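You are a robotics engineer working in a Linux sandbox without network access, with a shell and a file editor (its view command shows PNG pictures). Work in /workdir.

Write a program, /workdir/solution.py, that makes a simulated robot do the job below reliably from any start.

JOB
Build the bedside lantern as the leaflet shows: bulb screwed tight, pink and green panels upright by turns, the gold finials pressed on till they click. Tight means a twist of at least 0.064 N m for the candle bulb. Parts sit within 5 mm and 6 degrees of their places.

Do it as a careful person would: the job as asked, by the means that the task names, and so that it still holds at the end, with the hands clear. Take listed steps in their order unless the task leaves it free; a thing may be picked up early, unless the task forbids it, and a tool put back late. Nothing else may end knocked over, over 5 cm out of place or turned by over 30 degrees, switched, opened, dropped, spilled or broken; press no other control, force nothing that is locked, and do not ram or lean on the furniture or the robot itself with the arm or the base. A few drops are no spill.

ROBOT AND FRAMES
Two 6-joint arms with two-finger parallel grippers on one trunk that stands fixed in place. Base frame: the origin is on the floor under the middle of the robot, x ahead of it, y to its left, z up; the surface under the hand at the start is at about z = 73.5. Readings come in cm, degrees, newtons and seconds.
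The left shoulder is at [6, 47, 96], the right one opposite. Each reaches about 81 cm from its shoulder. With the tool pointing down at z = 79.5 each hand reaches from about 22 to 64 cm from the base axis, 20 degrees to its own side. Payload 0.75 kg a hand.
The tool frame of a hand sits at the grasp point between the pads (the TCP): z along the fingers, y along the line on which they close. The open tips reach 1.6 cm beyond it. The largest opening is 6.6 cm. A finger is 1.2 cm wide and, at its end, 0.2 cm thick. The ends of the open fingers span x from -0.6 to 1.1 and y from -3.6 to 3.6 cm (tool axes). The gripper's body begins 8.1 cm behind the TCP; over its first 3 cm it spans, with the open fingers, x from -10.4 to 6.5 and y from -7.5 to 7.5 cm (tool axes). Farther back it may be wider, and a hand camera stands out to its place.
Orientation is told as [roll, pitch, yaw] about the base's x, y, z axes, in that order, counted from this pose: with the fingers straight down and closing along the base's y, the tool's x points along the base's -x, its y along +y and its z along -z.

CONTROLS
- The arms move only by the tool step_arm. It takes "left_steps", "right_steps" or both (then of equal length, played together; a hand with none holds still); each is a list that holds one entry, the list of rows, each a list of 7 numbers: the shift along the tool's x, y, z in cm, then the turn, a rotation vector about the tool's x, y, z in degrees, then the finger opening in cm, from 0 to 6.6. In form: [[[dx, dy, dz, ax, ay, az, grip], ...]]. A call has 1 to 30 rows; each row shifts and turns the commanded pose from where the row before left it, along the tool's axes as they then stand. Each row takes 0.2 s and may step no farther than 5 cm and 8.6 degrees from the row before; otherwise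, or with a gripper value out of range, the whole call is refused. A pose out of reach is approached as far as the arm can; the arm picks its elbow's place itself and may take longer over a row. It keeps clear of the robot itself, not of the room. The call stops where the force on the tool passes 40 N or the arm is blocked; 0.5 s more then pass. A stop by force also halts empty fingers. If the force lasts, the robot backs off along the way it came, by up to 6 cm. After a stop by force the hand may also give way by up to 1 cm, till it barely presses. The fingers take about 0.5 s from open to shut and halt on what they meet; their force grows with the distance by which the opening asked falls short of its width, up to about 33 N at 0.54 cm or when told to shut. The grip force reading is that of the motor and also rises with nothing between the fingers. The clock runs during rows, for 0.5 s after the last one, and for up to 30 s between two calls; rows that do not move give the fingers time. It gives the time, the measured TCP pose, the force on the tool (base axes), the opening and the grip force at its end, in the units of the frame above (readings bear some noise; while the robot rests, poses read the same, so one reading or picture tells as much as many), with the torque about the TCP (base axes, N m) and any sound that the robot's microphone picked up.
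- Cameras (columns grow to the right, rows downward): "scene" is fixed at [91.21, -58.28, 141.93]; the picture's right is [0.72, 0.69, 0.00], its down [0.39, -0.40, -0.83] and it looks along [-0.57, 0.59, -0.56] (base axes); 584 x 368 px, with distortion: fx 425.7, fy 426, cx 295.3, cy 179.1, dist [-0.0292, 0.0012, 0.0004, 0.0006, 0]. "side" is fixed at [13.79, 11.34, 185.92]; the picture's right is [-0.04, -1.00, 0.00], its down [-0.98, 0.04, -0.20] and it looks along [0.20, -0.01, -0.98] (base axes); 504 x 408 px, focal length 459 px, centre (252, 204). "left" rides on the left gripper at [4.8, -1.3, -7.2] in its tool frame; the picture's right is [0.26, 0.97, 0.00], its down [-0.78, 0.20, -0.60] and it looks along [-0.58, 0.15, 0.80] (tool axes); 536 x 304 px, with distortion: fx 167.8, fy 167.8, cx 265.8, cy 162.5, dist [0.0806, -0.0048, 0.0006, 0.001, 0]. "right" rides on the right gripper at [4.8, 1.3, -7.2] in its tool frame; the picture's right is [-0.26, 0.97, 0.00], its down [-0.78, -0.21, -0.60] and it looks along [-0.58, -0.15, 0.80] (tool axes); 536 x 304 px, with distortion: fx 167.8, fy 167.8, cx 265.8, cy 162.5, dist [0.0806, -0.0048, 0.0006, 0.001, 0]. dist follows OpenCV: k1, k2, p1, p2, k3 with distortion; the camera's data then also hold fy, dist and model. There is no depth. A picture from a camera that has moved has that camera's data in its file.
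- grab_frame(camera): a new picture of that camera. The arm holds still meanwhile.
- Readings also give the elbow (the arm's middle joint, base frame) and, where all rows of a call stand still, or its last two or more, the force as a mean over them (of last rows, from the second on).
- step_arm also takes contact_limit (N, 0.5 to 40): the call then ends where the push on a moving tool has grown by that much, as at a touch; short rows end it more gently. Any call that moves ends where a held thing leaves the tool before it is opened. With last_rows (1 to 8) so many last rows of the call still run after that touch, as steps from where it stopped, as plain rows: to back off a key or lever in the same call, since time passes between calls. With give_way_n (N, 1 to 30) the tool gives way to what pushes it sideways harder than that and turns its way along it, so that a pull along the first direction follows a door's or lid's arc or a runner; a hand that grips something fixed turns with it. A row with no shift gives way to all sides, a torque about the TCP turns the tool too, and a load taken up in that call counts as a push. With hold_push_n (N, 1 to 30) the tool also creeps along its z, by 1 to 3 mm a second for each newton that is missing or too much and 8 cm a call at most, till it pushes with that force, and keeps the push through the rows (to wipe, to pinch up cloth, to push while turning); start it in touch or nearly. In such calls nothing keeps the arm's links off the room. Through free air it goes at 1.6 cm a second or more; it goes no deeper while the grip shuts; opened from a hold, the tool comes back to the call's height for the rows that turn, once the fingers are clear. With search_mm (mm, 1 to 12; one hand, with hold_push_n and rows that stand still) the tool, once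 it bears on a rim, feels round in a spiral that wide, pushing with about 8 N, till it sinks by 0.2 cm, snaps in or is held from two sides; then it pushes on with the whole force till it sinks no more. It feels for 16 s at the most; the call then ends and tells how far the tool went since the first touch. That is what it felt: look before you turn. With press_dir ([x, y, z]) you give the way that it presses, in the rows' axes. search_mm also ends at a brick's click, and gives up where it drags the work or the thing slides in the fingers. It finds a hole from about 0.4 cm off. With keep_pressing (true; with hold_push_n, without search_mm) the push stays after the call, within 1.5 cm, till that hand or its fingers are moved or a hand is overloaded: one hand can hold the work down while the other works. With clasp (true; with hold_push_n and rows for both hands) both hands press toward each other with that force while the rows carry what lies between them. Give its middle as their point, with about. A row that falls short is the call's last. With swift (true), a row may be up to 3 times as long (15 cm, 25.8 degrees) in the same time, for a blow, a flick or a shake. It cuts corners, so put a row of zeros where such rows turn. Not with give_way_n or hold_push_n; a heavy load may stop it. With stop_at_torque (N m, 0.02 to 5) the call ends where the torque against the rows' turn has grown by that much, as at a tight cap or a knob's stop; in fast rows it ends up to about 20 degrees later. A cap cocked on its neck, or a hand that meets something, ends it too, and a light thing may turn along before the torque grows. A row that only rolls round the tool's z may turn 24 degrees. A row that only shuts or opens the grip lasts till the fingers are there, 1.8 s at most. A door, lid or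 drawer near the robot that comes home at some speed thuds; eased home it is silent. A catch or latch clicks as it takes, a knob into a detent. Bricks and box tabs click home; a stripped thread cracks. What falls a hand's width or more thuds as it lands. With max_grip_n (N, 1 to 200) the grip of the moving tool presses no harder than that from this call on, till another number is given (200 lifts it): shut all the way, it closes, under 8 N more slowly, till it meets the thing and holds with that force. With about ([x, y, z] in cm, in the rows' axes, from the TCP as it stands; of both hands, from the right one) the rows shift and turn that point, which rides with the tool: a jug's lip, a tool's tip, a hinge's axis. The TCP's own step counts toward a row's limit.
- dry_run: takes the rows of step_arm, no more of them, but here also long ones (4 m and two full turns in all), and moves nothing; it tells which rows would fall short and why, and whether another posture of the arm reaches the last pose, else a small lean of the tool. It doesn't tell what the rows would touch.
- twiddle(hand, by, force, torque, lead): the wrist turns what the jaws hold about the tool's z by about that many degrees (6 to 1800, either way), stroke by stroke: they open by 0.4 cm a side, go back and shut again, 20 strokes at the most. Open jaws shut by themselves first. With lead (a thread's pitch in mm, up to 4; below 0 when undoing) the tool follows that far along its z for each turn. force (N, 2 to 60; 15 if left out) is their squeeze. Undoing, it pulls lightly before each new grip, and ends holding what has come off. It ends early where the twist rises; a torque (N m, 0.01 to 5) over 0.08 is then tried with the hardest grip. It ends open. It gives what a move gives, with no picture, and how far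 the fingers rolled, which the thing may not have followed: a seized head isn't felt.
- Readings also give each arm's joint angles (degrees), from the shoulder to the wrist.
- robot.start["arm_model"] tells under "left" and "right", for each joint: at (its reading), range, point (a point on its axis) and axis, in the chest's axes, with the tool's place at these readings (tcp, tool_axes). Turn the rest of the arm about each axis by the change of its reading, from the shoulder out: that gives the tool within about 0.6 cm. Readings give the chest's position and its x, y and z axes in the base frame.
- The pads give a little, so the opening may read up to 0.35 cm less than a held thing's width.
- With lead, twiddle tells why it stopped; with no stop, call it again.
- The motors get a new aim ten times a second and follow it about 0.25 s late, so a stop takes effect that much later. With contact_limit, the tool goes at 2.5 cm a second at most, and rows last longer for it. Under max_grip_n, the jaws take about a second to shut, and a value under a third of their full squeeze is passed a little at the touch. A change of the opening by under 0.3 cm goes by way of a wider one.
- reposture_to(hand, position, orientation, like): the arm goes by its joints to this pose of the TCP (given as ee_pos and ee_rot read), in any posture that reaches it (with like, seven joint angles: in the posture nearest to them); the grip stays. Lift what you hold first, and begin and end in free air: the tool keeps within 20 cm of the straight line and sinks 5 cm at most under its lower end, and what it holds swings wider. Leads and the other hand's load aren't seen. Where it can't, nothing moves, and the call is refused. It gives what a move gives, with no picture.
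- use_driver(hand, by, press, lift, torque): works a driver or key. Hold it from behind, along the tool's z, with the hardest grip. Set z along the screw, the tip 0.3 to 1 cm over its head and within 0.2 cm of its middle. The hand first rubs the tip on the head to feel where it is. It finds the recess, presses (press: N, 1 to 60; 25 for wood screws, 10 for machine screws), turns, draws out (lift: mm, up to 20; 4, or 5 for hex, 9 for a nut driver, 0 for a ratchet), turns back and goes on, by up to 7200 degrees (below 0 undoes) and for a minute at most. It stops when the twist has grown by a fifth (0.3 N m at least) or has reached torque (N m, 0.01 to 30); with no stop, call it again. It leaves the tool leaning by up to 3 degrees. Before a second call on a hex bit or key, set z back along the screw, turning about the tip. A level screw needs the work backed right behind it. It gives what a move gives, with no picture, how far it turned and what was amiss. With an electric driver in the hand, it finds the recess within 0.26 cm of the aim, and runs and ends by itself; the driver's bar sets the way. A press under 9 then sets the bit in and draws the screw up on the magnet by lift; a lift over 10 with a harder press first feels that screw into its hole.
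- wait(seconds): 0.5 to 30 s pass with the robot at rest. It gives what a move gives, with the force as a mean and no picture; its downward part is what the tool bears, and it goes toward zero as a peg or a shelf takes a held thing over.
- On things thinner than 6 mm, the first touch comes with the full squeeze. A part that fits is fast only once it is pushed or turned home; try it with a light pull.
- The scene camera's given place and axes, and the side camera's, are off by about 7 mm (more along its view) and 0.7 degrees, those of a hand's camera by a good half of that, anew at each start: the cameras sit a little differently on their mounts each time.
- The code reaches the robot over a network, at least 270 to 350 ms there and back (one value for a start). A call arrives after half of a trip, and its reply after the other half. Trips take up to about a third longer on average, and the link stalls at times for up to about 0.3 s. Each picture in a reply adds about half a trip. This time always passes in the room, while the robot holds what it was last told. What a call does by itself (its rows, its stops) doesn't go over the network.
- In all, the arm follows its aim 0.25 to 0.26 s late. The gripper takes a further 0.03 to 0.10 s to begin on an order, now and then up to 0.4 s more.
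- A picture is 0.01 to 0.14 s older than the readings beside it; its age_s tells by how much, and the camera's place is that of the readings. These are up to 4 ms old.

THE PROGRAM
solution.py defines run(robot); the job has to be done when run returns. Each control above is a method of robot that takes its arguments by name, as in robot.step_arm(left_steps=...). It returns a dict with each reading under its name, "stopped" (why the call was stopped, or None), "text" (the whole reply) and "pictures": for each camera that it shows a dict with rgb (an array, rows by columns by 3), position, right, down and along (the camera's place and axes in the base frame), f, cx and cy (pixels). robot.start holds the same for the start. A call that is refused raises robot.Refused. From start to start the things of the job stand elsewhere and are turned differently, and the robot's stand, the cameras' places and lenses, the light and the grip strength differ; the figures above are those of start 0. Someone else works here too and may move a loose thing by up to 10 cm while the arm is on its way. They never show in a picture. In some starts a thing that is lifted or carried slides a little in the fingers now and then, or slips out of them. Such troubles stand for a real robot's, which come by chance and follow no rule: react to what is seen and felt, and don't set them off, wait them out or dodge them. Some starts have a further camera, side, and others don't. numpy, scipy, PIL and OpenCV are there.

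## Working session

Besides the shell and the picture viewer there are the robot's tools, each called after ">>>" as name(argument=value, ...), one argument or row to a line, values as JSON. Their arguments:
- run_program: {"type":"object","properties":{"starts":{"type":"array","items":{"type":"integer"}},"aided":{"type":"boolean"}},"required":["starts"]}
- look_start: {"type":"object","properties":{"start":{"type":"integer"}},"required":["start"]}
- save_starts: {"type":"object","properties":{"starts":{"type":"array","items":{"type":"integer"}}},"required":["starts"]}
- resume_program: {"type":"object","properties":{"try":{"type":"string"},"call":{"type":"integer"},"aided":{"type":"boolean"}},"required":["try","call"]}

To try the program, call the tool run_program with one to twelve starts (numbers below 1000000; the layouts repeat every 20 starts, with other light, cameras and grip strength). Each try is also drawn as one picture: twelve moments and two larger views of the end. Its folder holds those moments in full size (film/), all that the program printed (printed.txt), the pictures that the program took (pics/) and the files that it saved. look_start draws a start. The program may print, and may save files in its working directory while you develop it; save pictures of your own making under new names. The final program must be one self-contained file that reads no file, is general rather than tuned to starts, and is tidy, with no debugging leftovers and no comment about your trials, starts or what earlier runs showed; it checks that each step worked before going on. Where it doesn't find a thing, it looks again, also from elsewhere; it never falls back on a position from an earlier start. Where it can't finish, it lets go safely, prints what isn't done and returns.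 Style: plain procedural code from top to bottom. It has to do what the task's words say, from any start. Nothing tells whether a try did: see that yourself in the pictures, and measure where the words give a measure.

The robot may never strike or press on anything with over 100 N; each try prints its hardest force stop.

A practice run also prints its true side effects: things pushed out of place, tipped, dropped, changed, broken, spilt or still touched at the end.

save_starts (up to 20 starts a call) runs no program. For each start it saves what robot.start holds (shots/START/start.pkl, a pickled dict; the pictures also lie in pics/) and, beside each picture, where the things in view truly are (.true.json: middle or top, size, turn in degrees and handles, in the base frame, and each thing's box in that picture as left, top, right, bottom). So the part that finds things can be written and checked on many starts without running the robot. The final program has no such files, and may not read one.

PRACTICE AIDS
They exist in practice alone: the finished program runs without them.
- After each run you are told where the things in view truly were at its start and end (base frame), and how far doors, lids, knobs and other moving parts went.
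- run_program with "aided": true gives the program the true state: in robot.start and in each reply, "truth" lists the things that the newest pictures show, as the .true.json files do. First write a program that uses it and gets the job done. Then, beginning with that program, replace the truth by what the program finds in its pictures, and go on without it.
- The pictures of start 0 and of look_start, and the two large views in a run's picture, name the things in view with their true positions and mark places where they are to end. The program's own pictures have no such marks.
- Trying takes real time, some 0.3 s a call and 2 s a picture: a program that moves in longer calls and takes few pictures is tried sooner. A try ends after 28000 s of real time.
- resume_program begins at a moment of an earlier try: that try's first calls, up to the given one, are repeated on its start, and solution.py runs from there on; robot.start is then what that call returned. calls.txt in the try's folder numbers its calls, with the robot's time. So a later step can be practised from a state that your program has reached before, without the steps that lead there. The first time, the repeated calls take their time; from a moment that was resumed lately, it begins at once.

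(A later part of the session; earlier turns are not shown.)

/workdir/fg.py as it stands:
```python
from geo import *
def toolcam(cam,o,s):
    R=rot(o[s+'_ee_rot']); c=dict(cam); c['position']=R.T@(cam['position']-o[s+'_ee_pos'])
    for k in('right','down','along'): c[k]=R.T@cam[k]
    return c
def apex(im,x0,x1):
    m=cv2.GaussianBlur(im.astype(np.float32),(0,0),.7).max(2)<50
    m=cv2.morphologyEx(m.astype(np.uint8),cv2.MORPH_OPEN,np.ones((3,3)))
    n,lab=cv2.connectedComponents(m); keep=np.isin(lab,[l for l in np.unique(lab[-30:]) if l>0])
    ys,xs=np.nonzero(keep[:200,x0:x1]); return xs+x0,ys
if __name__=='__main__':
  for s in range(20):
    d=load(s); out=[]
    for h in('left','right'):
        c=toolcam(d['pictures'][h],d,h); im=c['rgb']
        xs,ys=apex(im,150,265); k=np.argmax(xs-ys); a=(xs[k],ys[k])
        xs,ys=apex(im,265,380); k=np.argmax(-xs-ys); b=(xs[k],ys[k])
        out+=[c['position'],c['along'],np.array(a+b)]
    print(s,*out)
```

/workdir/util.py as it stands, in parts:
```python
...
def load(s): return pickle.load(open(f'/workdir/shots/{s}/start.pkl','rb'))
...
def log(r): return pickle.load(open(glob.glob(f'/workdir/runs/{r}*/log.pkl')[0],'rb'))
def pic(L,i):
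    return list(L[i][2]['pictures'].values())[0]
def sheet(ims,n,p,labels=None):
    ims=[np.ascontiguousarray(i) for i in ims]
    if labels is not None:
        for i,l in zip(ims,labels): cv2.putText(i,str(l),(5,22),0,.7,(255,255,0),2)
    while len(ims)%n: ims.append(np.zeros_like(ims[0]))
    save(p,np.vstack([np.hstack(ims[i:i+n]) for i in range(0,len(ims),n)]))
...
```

```bash
cd /workdir && ls && cat util.py kin.py head0.py && ls runs v | head -80
```

```text
ex2.py
ex3.py
fg.py
fg2.py
fr.py
g1.pkl
g1.py
geo.py
head0.py
kin.py
pics
runs
shots
solution.py
start0
util.py
v
import pickle, json, numpy as np, cv2, glob, os
def load(s): return pickle.load(open(f'/workdir/shots/{s}/start.pkl','rb'))
def truth(s):
    out={}
    for f in glob.glob(f'/workdir/shots/{s}/pics/*.true.json'):
        for t in json.load(open(f))['things']:
            out[(t['name'],tuple(t['centre']))]=t
    return list(out.values())
def up(im,k): return cv2.resize(im,None,fx=k,fy=k,interpolation=cv2.INTER_CUBIC)
def save(p,im): cv2.imwrite(p,np.ascontiguousarray(im[...,::-1]))
def proj(cam,P):
    P=np.asarray(P,float); d=P-cam['position']
    x=d@cam['right']; y=d@cam['down']; z=d@cam['along']
    x=x/z;y=y/z
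    if cam.get('dist') is not None:
        k1,k2,p1,p2,k3=cam['dist']; r2=x*x+y*y; f=1+k1*r2+k2*r2*r2+k3*r2**3
        x,y=x*f+2*p1*x*y+p2*(r2+2*x*x), y*f+p1*(r2+2*y*y)+2*p2*x*y
    return np.stack([cam['f']*x+cam['cx'],cam.get('fy',cam['f'])*y+cam['cy']],-1)
def ortho(cam,z,x0=15,x1=70,y0=-55,y1=55,k=8):
    xs=np.arange(x1,x0,-1/k); ys=np.arange(y1,y0,-1/k)
    X,Y=np.meshgrid(xs,ys,indexing='ij'); uv=proj(cam,np.stack([X,Y,np.full_like(X,z)],-1)).astype(np.float32)
    return cv2.remap(cam['rgb'],uv[...,0],uv[...,1],cv2.INTER_CUBIC)
def log(r): return pickle.load(open(glob.glob(f'/workdir/runs/{r}*/log.pkl')[0],'rb'))
def pic(L,i):
    return list(L[i][2]['pictures'].values())[0]
def sheet(ims,n,p,labels=None):
    ims=[np.ascontiguousarray(i) for i in ims]
    if labels is not None:
        for i,l in zip(ims,labels): cv2.putText(i,str(l),(5,22),0,.7,(255,255,0),2)
    while len(ims)%n: ims.append(np.zeros_like(ims[0]))
    save(p,np.vstack([np.hstack(ims[i:i+n]) for i in range(0,len(ims),n)]))
def virt(cam,uv,f=600,size=(500,500),upv=(0,0,1)):
    d=(uv[0]-cam['cx'])/cam['f'],(uv[1]-cam['cy'])/cam['f']
    a=cam['along']+d[0]*cam['right']+d[1]*cam['down']; a=a/np.linalg.norm(a)
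    r=np.cross(a,upv); r/=np.linalg.norm(r); dn=np.cross(a,r)
    U,V=np.meshgrid(np.arange(size[0])-size[0]/2,np.arange(size[1])-size[1]/2)
    P=cam['position']+a+U[...,None]/f*r+V[...,None]/f*dn
    m=proj(cam,P).astype(np.float32)
    return cv2.remap(cam['rgb'],m[...,0],m[...,1],cv2.INTER_CUBIC),dict(position=cam['position'],right=r,down=dn,along=a,f=f,cx=size[0]/2,cy=size[1]/2)
def gam(im,g=.65): return (255*(im/255.)**g).astype(np.uint8)
import numpy as np
from scipy.spatial.transform import Rotation as Rot
R0=np.diag([-1.,1.,-1.])
def rot(rpy): return Rot.from_euler('xyz',rpy,degrees=True).as_matrix()@R0
def rx(a): c,s=np.cos(a),np.sin(a); return np.array([[1,0,0],[0,c,-s],[0,s,c]])
def ry(a): c,s=np.cos(a),np.sin(a); return np.array([[c,0,s],[0,1,0],[-s,0,c]])
def rz(a): c,s=np.cos(a),np.sin(a); return np.array([[c,-s,0],[s,c,0],[0,0,1]])
UP,FORE,HAND,BEND=np.hypot(30,5.955),30.,20.,np.arctan2(5.955,30)
SG={'left':-1,'right':1}
def shoulder(s): return np.array([6,-47.*SG[s],96])
def fk(s,q):
    g=SG[s]; A=rz(g*q[0]); e=shoulder(s)+A@ry(q[1]+BEND)@[0,0,UP]
    B=A@ry(q[1]+q[2]); w=e+B[:,2]*FORE
    R=B@rz(g*q[3])@ry(q[4])@rz(g*q[5])
    return w+R[:,2]*HAND,R
def ik(s,p,R):
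    g=SG[s]; w=p-R[:,2]*HAND-shoulder(s); d=np.linalg.norm(w)
    a=np.arccos(np.clip((UP*UP+d*d-FORE*FORE)/(2*UP*d),-1,1)); b=np.arccos(np.clip((d*d-UP*UP-FORE*FORE)/(2*UP*FORE),-1,1))
    q1=np.arctan2(w[1],w[0]); q2=np.arccos(w[2]/d)-a-BEND; q3=b+BEND
    M=(rz(q1)@ry(q2+q3)).T@R
    return np.array([g*q1,q2,q3,g*np.arctan2(M[1,2],M[0,2]),np.arccos(np.clip(M[2,2],-1,1)),g*np.arctan2(M[2,1],-M[2,0])])
def joints(o,s): return np.radians(np.delete(o[s+'_joint angles'],2))
import pickle, time
import numpy as np
from scipy.spatial.transform import Rotation as Rot
R0=np.diag([-1.,1.,-1.])
LOG=[]
def rot(rpy): return Rot.from_euler('xyz',rpy,degrees=True).as_matrix()@R0
class Rec:
    def __init__(s,robot): s.r=robot; s.last=robot.start; LOG.append(('start',{},robot.start))
    def __call__(s,name,**kw):
        t=time.time()
        try: out=getattr(s.r,name)(**kw)
        except s.r.Refused as e:
            print('REFUSED',name,e); raise
        LOG.append((name,kw,out))
        if 'left_ee_pos' in out: s.last=out
        s.dt=time.time()-t
        return out
    def dump(s): pickle.dump(LOG,open('log.pkl','wb'))
def rows_to(p,R,p2,R2,g,step=3.,ang=7.,hold=0):
    p2=np.array(p2,float)
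    rv=Rot.from_matrix(R.T@R2).as_rotvec()
    n=int(max(1,np.ceil(np.linalg.norm(p2-p)/step),np.ceil(np.degrees(np.linalg.norm(rv))/ang)))
    rows=[];Rc=R.copy()
    for i in range(n):
        rows.append([*(Rc.T@(p2-p)/n),*np.degrees(rv/n),g]); Rc=Rc@Rot.from_rotvec(rv/n).as_matrix()
    rows+=[[0,0,0,0,0,0,g]]*hold
    return [[float(v) for v in r] for r in rows]
class Arm:
    def __init__(s,rec,side):
        s.c=rec;s.s=side;s.p,s.R=s.meas();s.g=6.6
    def meas(s): return np.array(s.c.last[s.s+'_ee_pos']),rot(s.c.last[s.s+'_ee_rot'])
    def go(s,p,rpy,g=None,step=3.,ang=7.,hold=0,**kw):
        if g is not None: s.g=g
        R=rot(rpy) if np.ndim(rpy)==1 else rpy
        rows=rows_to(s.p,s.R,p,R,s.g,step,ang,hold)
        for i in range(0,len(rows),30):
            o=s.c('step_arm',**{s.s+'_steps':[rows[i:i+30]]},**kw)
        s.p,s.R=np.array(p,float),R
        print(s.s,'cmd',np.round(p,2),np.round(Rot.from_matrix(R@R0).as_euler('xyz',degrees=True),1),'->',o[s.s+'_ee_pos'],o[s.s+'_ee_rot'],'F',o[s.s+'_contact_force'],'op',o[s.s+'_opening'],'t',o['time'],o['stopped'],list(o.get('pictures',{})),'dt %.1f'%s.c.dt)
        return o
    def pic(s,cam=None):
        o=s.c('grab_frame',camera=cam or s.s); print('pic',len(LOG)-1,'dt %.1f'%s.c.dt); return o
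runs:
002_start3
003_start13
004_start2
004_start4

v:
a.png
b.png
o.png
o2.png
s0_left.png
s0_right.png
s0_scene.png
s0_side.png
scene0.png
scene1.png
scene2.png
scene3.png
scene4.png
side0.png
side1.png
side2.png
side3.png
side4.png
```

```bash
cd /workdir && cat geo.py ex2.py ex3.py && cat fg2.py
```

```text
from util import *; from kin import *
from scipy.optimize import least_squares
from scipy.ndimage import map_coordinates
np.set_printoptions(precision=2,suppress=True,linewidth=170)
def moved(cam,x):
    R=Rot.from_rotvec(np.radians(x[3:6])).as_matrix(); c=dict(cam)
    c['position']=cam['position']+x[:3]
    for k in('right','down','along'): c[k]=R@cam[k]
    return c
def seg(a,b,n):
    a,b=np.array(a,float),np.array(b,float); t=(np.arange(n)+.5)/n
    return a+t[:,None]*(b-a),np.tile((b-a)/np.linalg.norm(b-a),(n,1))
def circ(c,r,n):
    a=np.arange(n)*2*np.pi/n; return np.array(c)+r*np.stack([np.cos(a),np.sin(a),0*a],1),np.stack([-np.sin(a),np.cos(a),0*a],1)
def normals(cam,P,T):
    u=proj(cam,P); t=proj(cam,P+.01*T)-u; t/=np.linalg.norm(t,axis=1,keepdims=True)+1e-12
    return u,np.stack([t[:,1],-t[:,0]],1)
def profile(F,u,n,s):
    q=u[:,None]+s[None,:,None]*n[:,None]
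    return map_coordinates(F,[q[...,1],q[...,0]],order=1,mode='nearest')
def find(F,u,n,r):
    s=np.arange(-r-.75,r+.76,.25); p=profile(F,u,n,s); g=p[:,:-6]-p[:,6:]; s=s[3:-3]
    k=np.argmax(g*np.exp(-(s/(1.5*r))**2),1); k=np.clip(k,1,len(s)-2); i=np.arange(len(u))
    lo=np.clip(k-3,0,len(s)-1);hi=np.clip(k+3,0,len(s)-1)
    a,b,c=g[i,lo],g[i,k],g[i,hi]; d=np.clip(.5*(a-c)/np.minimum(a-2*b+c,-1e-6),-1,1)*.75
    return s[k]+d,b
def draw(cam,Ps,k=3,box=None,g=.65):
    im=gam(up(cam['rgb'],k),g).copy()
    for P,col in Ps:
        for u in proj(cam,P):
            if abs(u).max()<2000: cv2.circle(im,(int((u[0]+.5)*k*8-4),int((u[1]+.5)*k*8-4)),7,col,-1,cv2.LINE_AA,3)
    return im if box is None else im[box[1]*k:box[3]*k,box[0]*k:box[2]*k]
def ori(az,tilt,spin=0):
    return rz(np.radians(az))@ry(np.radians(-tilt))@R0@rz(np.radians(spin))
def ok(s,p,R):
    d=np.linalg.norm(np.array(p)-R[:,2]*20-shoulder(s)); q=np.degrees(ik(s,np.array(p,float),R))
    return d<60.2 and abs(q[5])<172 and q[4]<124, round(d,1), q.round(0)
def plan():
    P=[]
    b=np.array([28.8,3.0])
    # leaflet
    for p,R in (([50,22,97],ori(-20,20)),([54,14,92],ori(-20,25)),([52,6,90],ori(-30,30)),([56,12,99],ori(-25,45))): P.append(('left',p,R,0.0))
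    P.append(('left',[35,10,99],ori(0,0),0.0))
    for az in (0,-60,-120,-180+10,-90,-30):
        a=np.radians(az); P.append(('left',[b[0]+3*np.cos(a),b[1]+3*np.sin(a),97],ori(az,-8),0.))
    for p,az,t in (([29,3,88],0,0),([33,0,86],0,0),([24,0,82],0,0),([36,-2,83],0,0),([30,-3,85],0,-15),([33,2,85],0,0),([40,1,83],0,0)):
        P.append(('left',p,ori(az,t),6.6))
    P.append(('left',[38,3,97],ori(0,0),6.6))
    # posts and panels
    for p,az,t in (([34,18,95],0,0),([38,18,95],0,0),([30,20,95],0,0),([36.5,26,93],0,0),([33,30,93],0,0),([29,39,93],0,0),([33,30,96],-90,0),([36,22,95],-90,0),([36,30,105],0,0)):
        P.append(('left',p,ori(az,t),6.6))
    for p,az,t in (([28,-19,100],0,0),([28,-19,90],0,0),([28,-19,84],0,0),([30,-17,84],60,0),([28,-16,84],100,0),([24,-19,80.5],0,0),([36,-30,82],0,0),([36,-34,78.8],0,0),([38,-30,90],0,0),([42,-9,84],50,0),([38,-4,88],50,0),([30,5,88],70,30),([34,8,85],75,45),([34,8,83.5],75,60),([34,0,95],60,20)):
        P.append(('right',p,ori(az,t),6.6))
    return P
def run(robot):
    c=Rec(robot); A={s:Arm(c,s) for s in ('left','right')}; L,R=A['left'],A['right']
    try:
        R.go([30,-30,100],[0,0,0])
        for s,p,Q,g in plan():
            if not ok(s,p,Q)[0]: print('skip',p); continue
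            A[s].go(p,Q,g); A[s].pic()
        R.go([30,-25,95],[0,0,0])
        rng=np.random.default_rng(0)
        for i in range(30):
            R.go(np.array([30,-15,95])+rng.normal(0,[.3,1.][i%2],3),Rot.from_rotvec(rng.normal(0,.012,3)).as_matrix()@R0)
    finally: c.dump()
def run(robot):
    c=Rec(robot); L=Arm(c,'left'); R=Arm(c,'right')
    np.set_printoptions(precision=2,suppress=True,linewidth=170)
    def rep(tag):
        p,Q=L.meas(); print(tag,'t',c.last['time'],'q',np.degrees(ik('left',p,Q)),'e',np.degrees(ik('left',p,Q)-ik('left',L.p,L.R)),'dp',p-L.p,'F',c.last['left_contact_force'])
    def jm(qs,hold=0,g=None):
        rows=[]
        if g is not None: L.g=g
        for q in qs:
            p,Q=fk('left',q); rows+=rows_to(L.p,L.R,p,Q,L.g,4.5,8); L.p,L.R=p,Q
        c('step_arm',left_steps=[rows+[[0,0,0,0,0,0,L.g]]*hold])
    try:
        R.go([25,-35,100],[0,0,0])
        o=c('reposture_to',hand='left',position=[36,6,96],orientation=[0,0,0]); L.p=np.array([36,6,96.]);L.R=R0; print(o['text']); rep('repost')
        c('wait',seconds=3); rep('wait')
        jm([ik('left',L.p,L.R)]); rep('zero')
        q0=ik('left',L.p,L.R); q=q0.copy(); d=np.radians([.1,.25,-.25,.15,.15,.15])
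        for sg,n in ((1,8),(-1,12),(1,10)):
            for i in range(n): q=q+sg*d; jm([q]); rep('st%d'%sg)
            c('wait',seconds=4); rep('wait')
        for sg in (1,-1,1,-1):
            q=q+sg*12*d; jm([q]); rep('fast%d'%sg); jm([q]); rep('again')
        for sg in (1,-1,1,-1):
            qs=[q+sg*12*d*(i+1)/8 for i in range(8)]; q=qs[-1]; jm(qs); rep('slow%d'%sg); jm([q]); rep('again')
        for sg in (1,-1):
            jm([q+sg*12*d]); jm([q+sg*(-1)**(i//2)*d*a for i,a in enumerate([5,5,4.5,4.5,4,4,3.5,3.5,3,3,2.5,2.5,2,2,0])]); rep('dither')
        for g in (5,4,3,2,1,0.5,0,6.6):
            jm([q],2,g); print(g,c.last['left_opening'],c.last['left_grasp_force']); L.pic()
        o=c('reposture_to',hand='left',position=[36,6,95],orientation=[0,0,0]); L.p=np.array([36,6,95.]);L.R=R0; rep('repost')
        o=c('reposture_to',hand='left',position=[36,30,100],orientation=[0,0,0]); L.p=np.array([36,30,100.]);L.R=R0; rep('repost')
        o=c('reposture_to',hand='left',position=[30,40,110],orientation=[0,0,0]); L.p=np.array([30,40,110.]);L.R=R0; rep('repost')
        R.go([33,-3,97],[0,0,0])
        for g in (5,4,3,2,1,0.5,0,6.6):
            R.go(R.p,R.R,g,hold=2); R.pic()
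    finally: c.dump()
from fg import *
def nominal(h,cam):
    g=-1 if h=='left' else 1
    c=dict(cam); c['position']=np.array([4.8,1.3*g,-7.2]); 
    Rm=np.array([[-.2588*g,.9659,0],[-.7743,-.2075*g,-.5979],[-.5775,-.1547*g,.8016]]); u,_,vt=np.linalg.svd(Rm); Rm=u@vt
    c['right'],c['down'],c['along']=Rm; return c
def corners(v):
    return np.array([[v[0],v[1],v[2]],[v[3],v[4],v[5]],[v[6],v[7],-2.],[v[8],v[9],-2.]])
def lines(v,op):
    A,B,C,D=corners(v); P=[];T=[];S=[]
    for sg in(-1,1):
        f=lambda p:np.array([p[0],sg*(p[1]+op/2),p[2]])
        for a,b,n,t0,t1 in((C,A,14,.15,.93),(A,B,3,.2,.8),(B,D,14,.07,1)):
            a,b=f(a),f(b); t=np.linspace(t0,t1,n); P.append(a+t[:,None]*(b-a)); T.append(np.tile((b-a)/np.linalg.norm(b-a),(n,1))*-sg)
    return np.vstack(P),np.vstack(T)
if __name__=='__main__':
    L=log('004_start2'); c=nominal('left',pic(L,73))
    print(np.mean([[toolcam(load(s)['pictures']['right'],load(s),'right')[k] for k in('right','down','along')] for s in range(20)],0).round(4).tolist())
    obs=[(6.62,-1,0,(203,115)),(6.62,-1,1,(203,129)),(6.62,1,0,(317,144)),(6.62,1,1,(310,157)),(2.02,-1,0,(245,126)),(2.02,1,0,(281,135)),(2.02,1,1,(276,150))]
    onl=[(6.62,-1,0,(160,118)),(6.62,-1,1,(160,196)),(6.62,1,0,(380,180)),(6.62,1,1,(327,230)),(2.02,-1,0,(160,148)),(2.02,-1,1,(210,230)),(2.02,1,0,(380,201)),(2.02,1,1,(279,230))]
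    def F(v):
        K=corners(v); cc=moved(c,np.r_[0,v[10],0,0,0,0]); f=lambda p,sg,op:proj(cc,np.array([p[0],sg*(p[1]+op/2),p[2]])); r=[]
        for op,sg,k,u in obs: r+=list(f(K[k],sg,op)-u)
        for op,sg,k,u in onl:
            a,b=f(K[k],sg,op),f(K[k+2],sg,op); t=(b-a)/np.linalg.norm(b-a); r.append((u-a)@[t[1],-t[0]])
        return np.r_[r,v[1]*50,v[4]*50]
    v=least_squares(F,[.9,.1,1.5,-.3,0,1.5,1.5,2.2,-1.2,0,0]).x[:10]; print(corners(v))
    groups=[]
    for s in range(20):
        d=load(s)
        for h in('left','right'): groups.append([(nominal(h,d['pictures'][h]),d[h+'_opening'])])
    for s in(2,4):
        L=log(f'004_start{s}')
        for j,(h,ids) in enumerate((('left',(59,61,63,65,73)),('right',(79,81,83,85,93)))): groups[2*s+j]+=[(nominal(h,pic(L,i)),L[i-1][2][h+'_opening']) for i in ids]
    X=np.zeros((40,6)); pr=np.array([1/.3]*3+[1/.4]*3)
    def meas(c,op,x,v,r):
        cc=moved(c,x); P,T=lines(v,op); u,n=normals(cc,P,T); s,b=find(-np.sqrt(c['rgb'].mean(2)+5),u,n,r); ok=(b>.5)&(u[:,1]<300); return ok,(u+s[:,None]*n)[ok],n[ok]
    def res(c,op,x,v,m): return ((proj(moved(c,x),lines(v,op)[0][m[0]])-m[1])*m[2]).sum(1)
    for r in (18,12,8,5,3,2,2):
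        M=[[meas(c,op,x,v,r) for c,op in g] for g,x in zip(groups,X)]
        def G(j,x,v): return np.concatenate([res(c,op,x,v,m) for (c,op),m in zip(groups[j],M[j])]+[x*pr*.5])
        if r>4:
            for j in range(40): X[j]=least_squares(lambda x:G(j,x,v),X[j],loss='soft_l1',f_scale=1).x
        else:
            for it in range(3):
                H=np.zeros((250,250));b=np.zeros(250);allr=[]
                for j in range(40):
                    z=np.r_[v,X[j]]; f=lambda z:G(j,z[10:],z[:10]); r0=f(z); J=np.stack([(f(z+1e-4*e)-r0)/1e-4 for e in np.eye(16)],1); w=1/(1+(r0/.5)**2); w[-6:]=1
                    ix=np.r_[0:10,10+6*j:16+6*j]; H[np.ix_(ix,ix)]+=J.T@(J*w[:,None]); b[ix]-=J.T@(w*r0); allr.append(r0[:-6])
                d=np.linalg.solve(H+1e-3*np.eye(250),b); v=v+d[:10]; X+=d[10:].reshape(40,6)
            print(r,np.median(abs(np.concatenate(allr))),corners(v).round(3).tolist())
    print(X.mean(0),X.std(0)); print(X[0::2].mean(0),X[1::2].mean(0)); print(X[26],X[27],X[4],X[8])
    sheet([draw(moved(c,X[j]),[(lines(v,op)[0],(0,255,0))],2,(100,80,440,304)) for j in(0,13,33,4) for c,op in groups[j][:1]]+[draw(moved(c,X[5]),[(lines(v,op)[0],(0,255,0))],2,(100,80,440,304)) for c,op in groups[5][3:5]],3,'v/a.png')
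```

```bash
cd /workdir && cat > t.py <<'E'
from util import *
d=load(3)
for k,c in d['pictures'].items(): print(k,c['rgb'].shape)
d=load(0)
sheet([cv2.resize(d['pictures'][k]['rgb'],(876,552)) for k in ('scene','side','left','right')],2,'v/a.png')
L=log('003'); ids=[i for i,l in enumerate(L) if l[0]=='grab_frame']; print(ids)
sheet([pic(L,i)['rgb'] for i in ids[:20]],4,'v/b.png',ids[:20])
sheet([pic(L,i)['rgb'] for i in ids[20:]],4,'v/c.png',ids[20:])
E
python t.py
```

```text
scene (368, 584, 3)
right (304, 536, 3)
left (304, 536, 3)
side (408, 504, 3)
[3, 5, 7, 9, 11, 13, 15, 17, 19, 21, 23, 25, 27, 29, 31, 33, 35, 37, 39, 41, 43, 45, 47, 49, 51, 53, 55, 57, 59, 61, 63, 65, 67, 69, 71, 73, 75, 77, 79, 81, 83, 85, 87]
```

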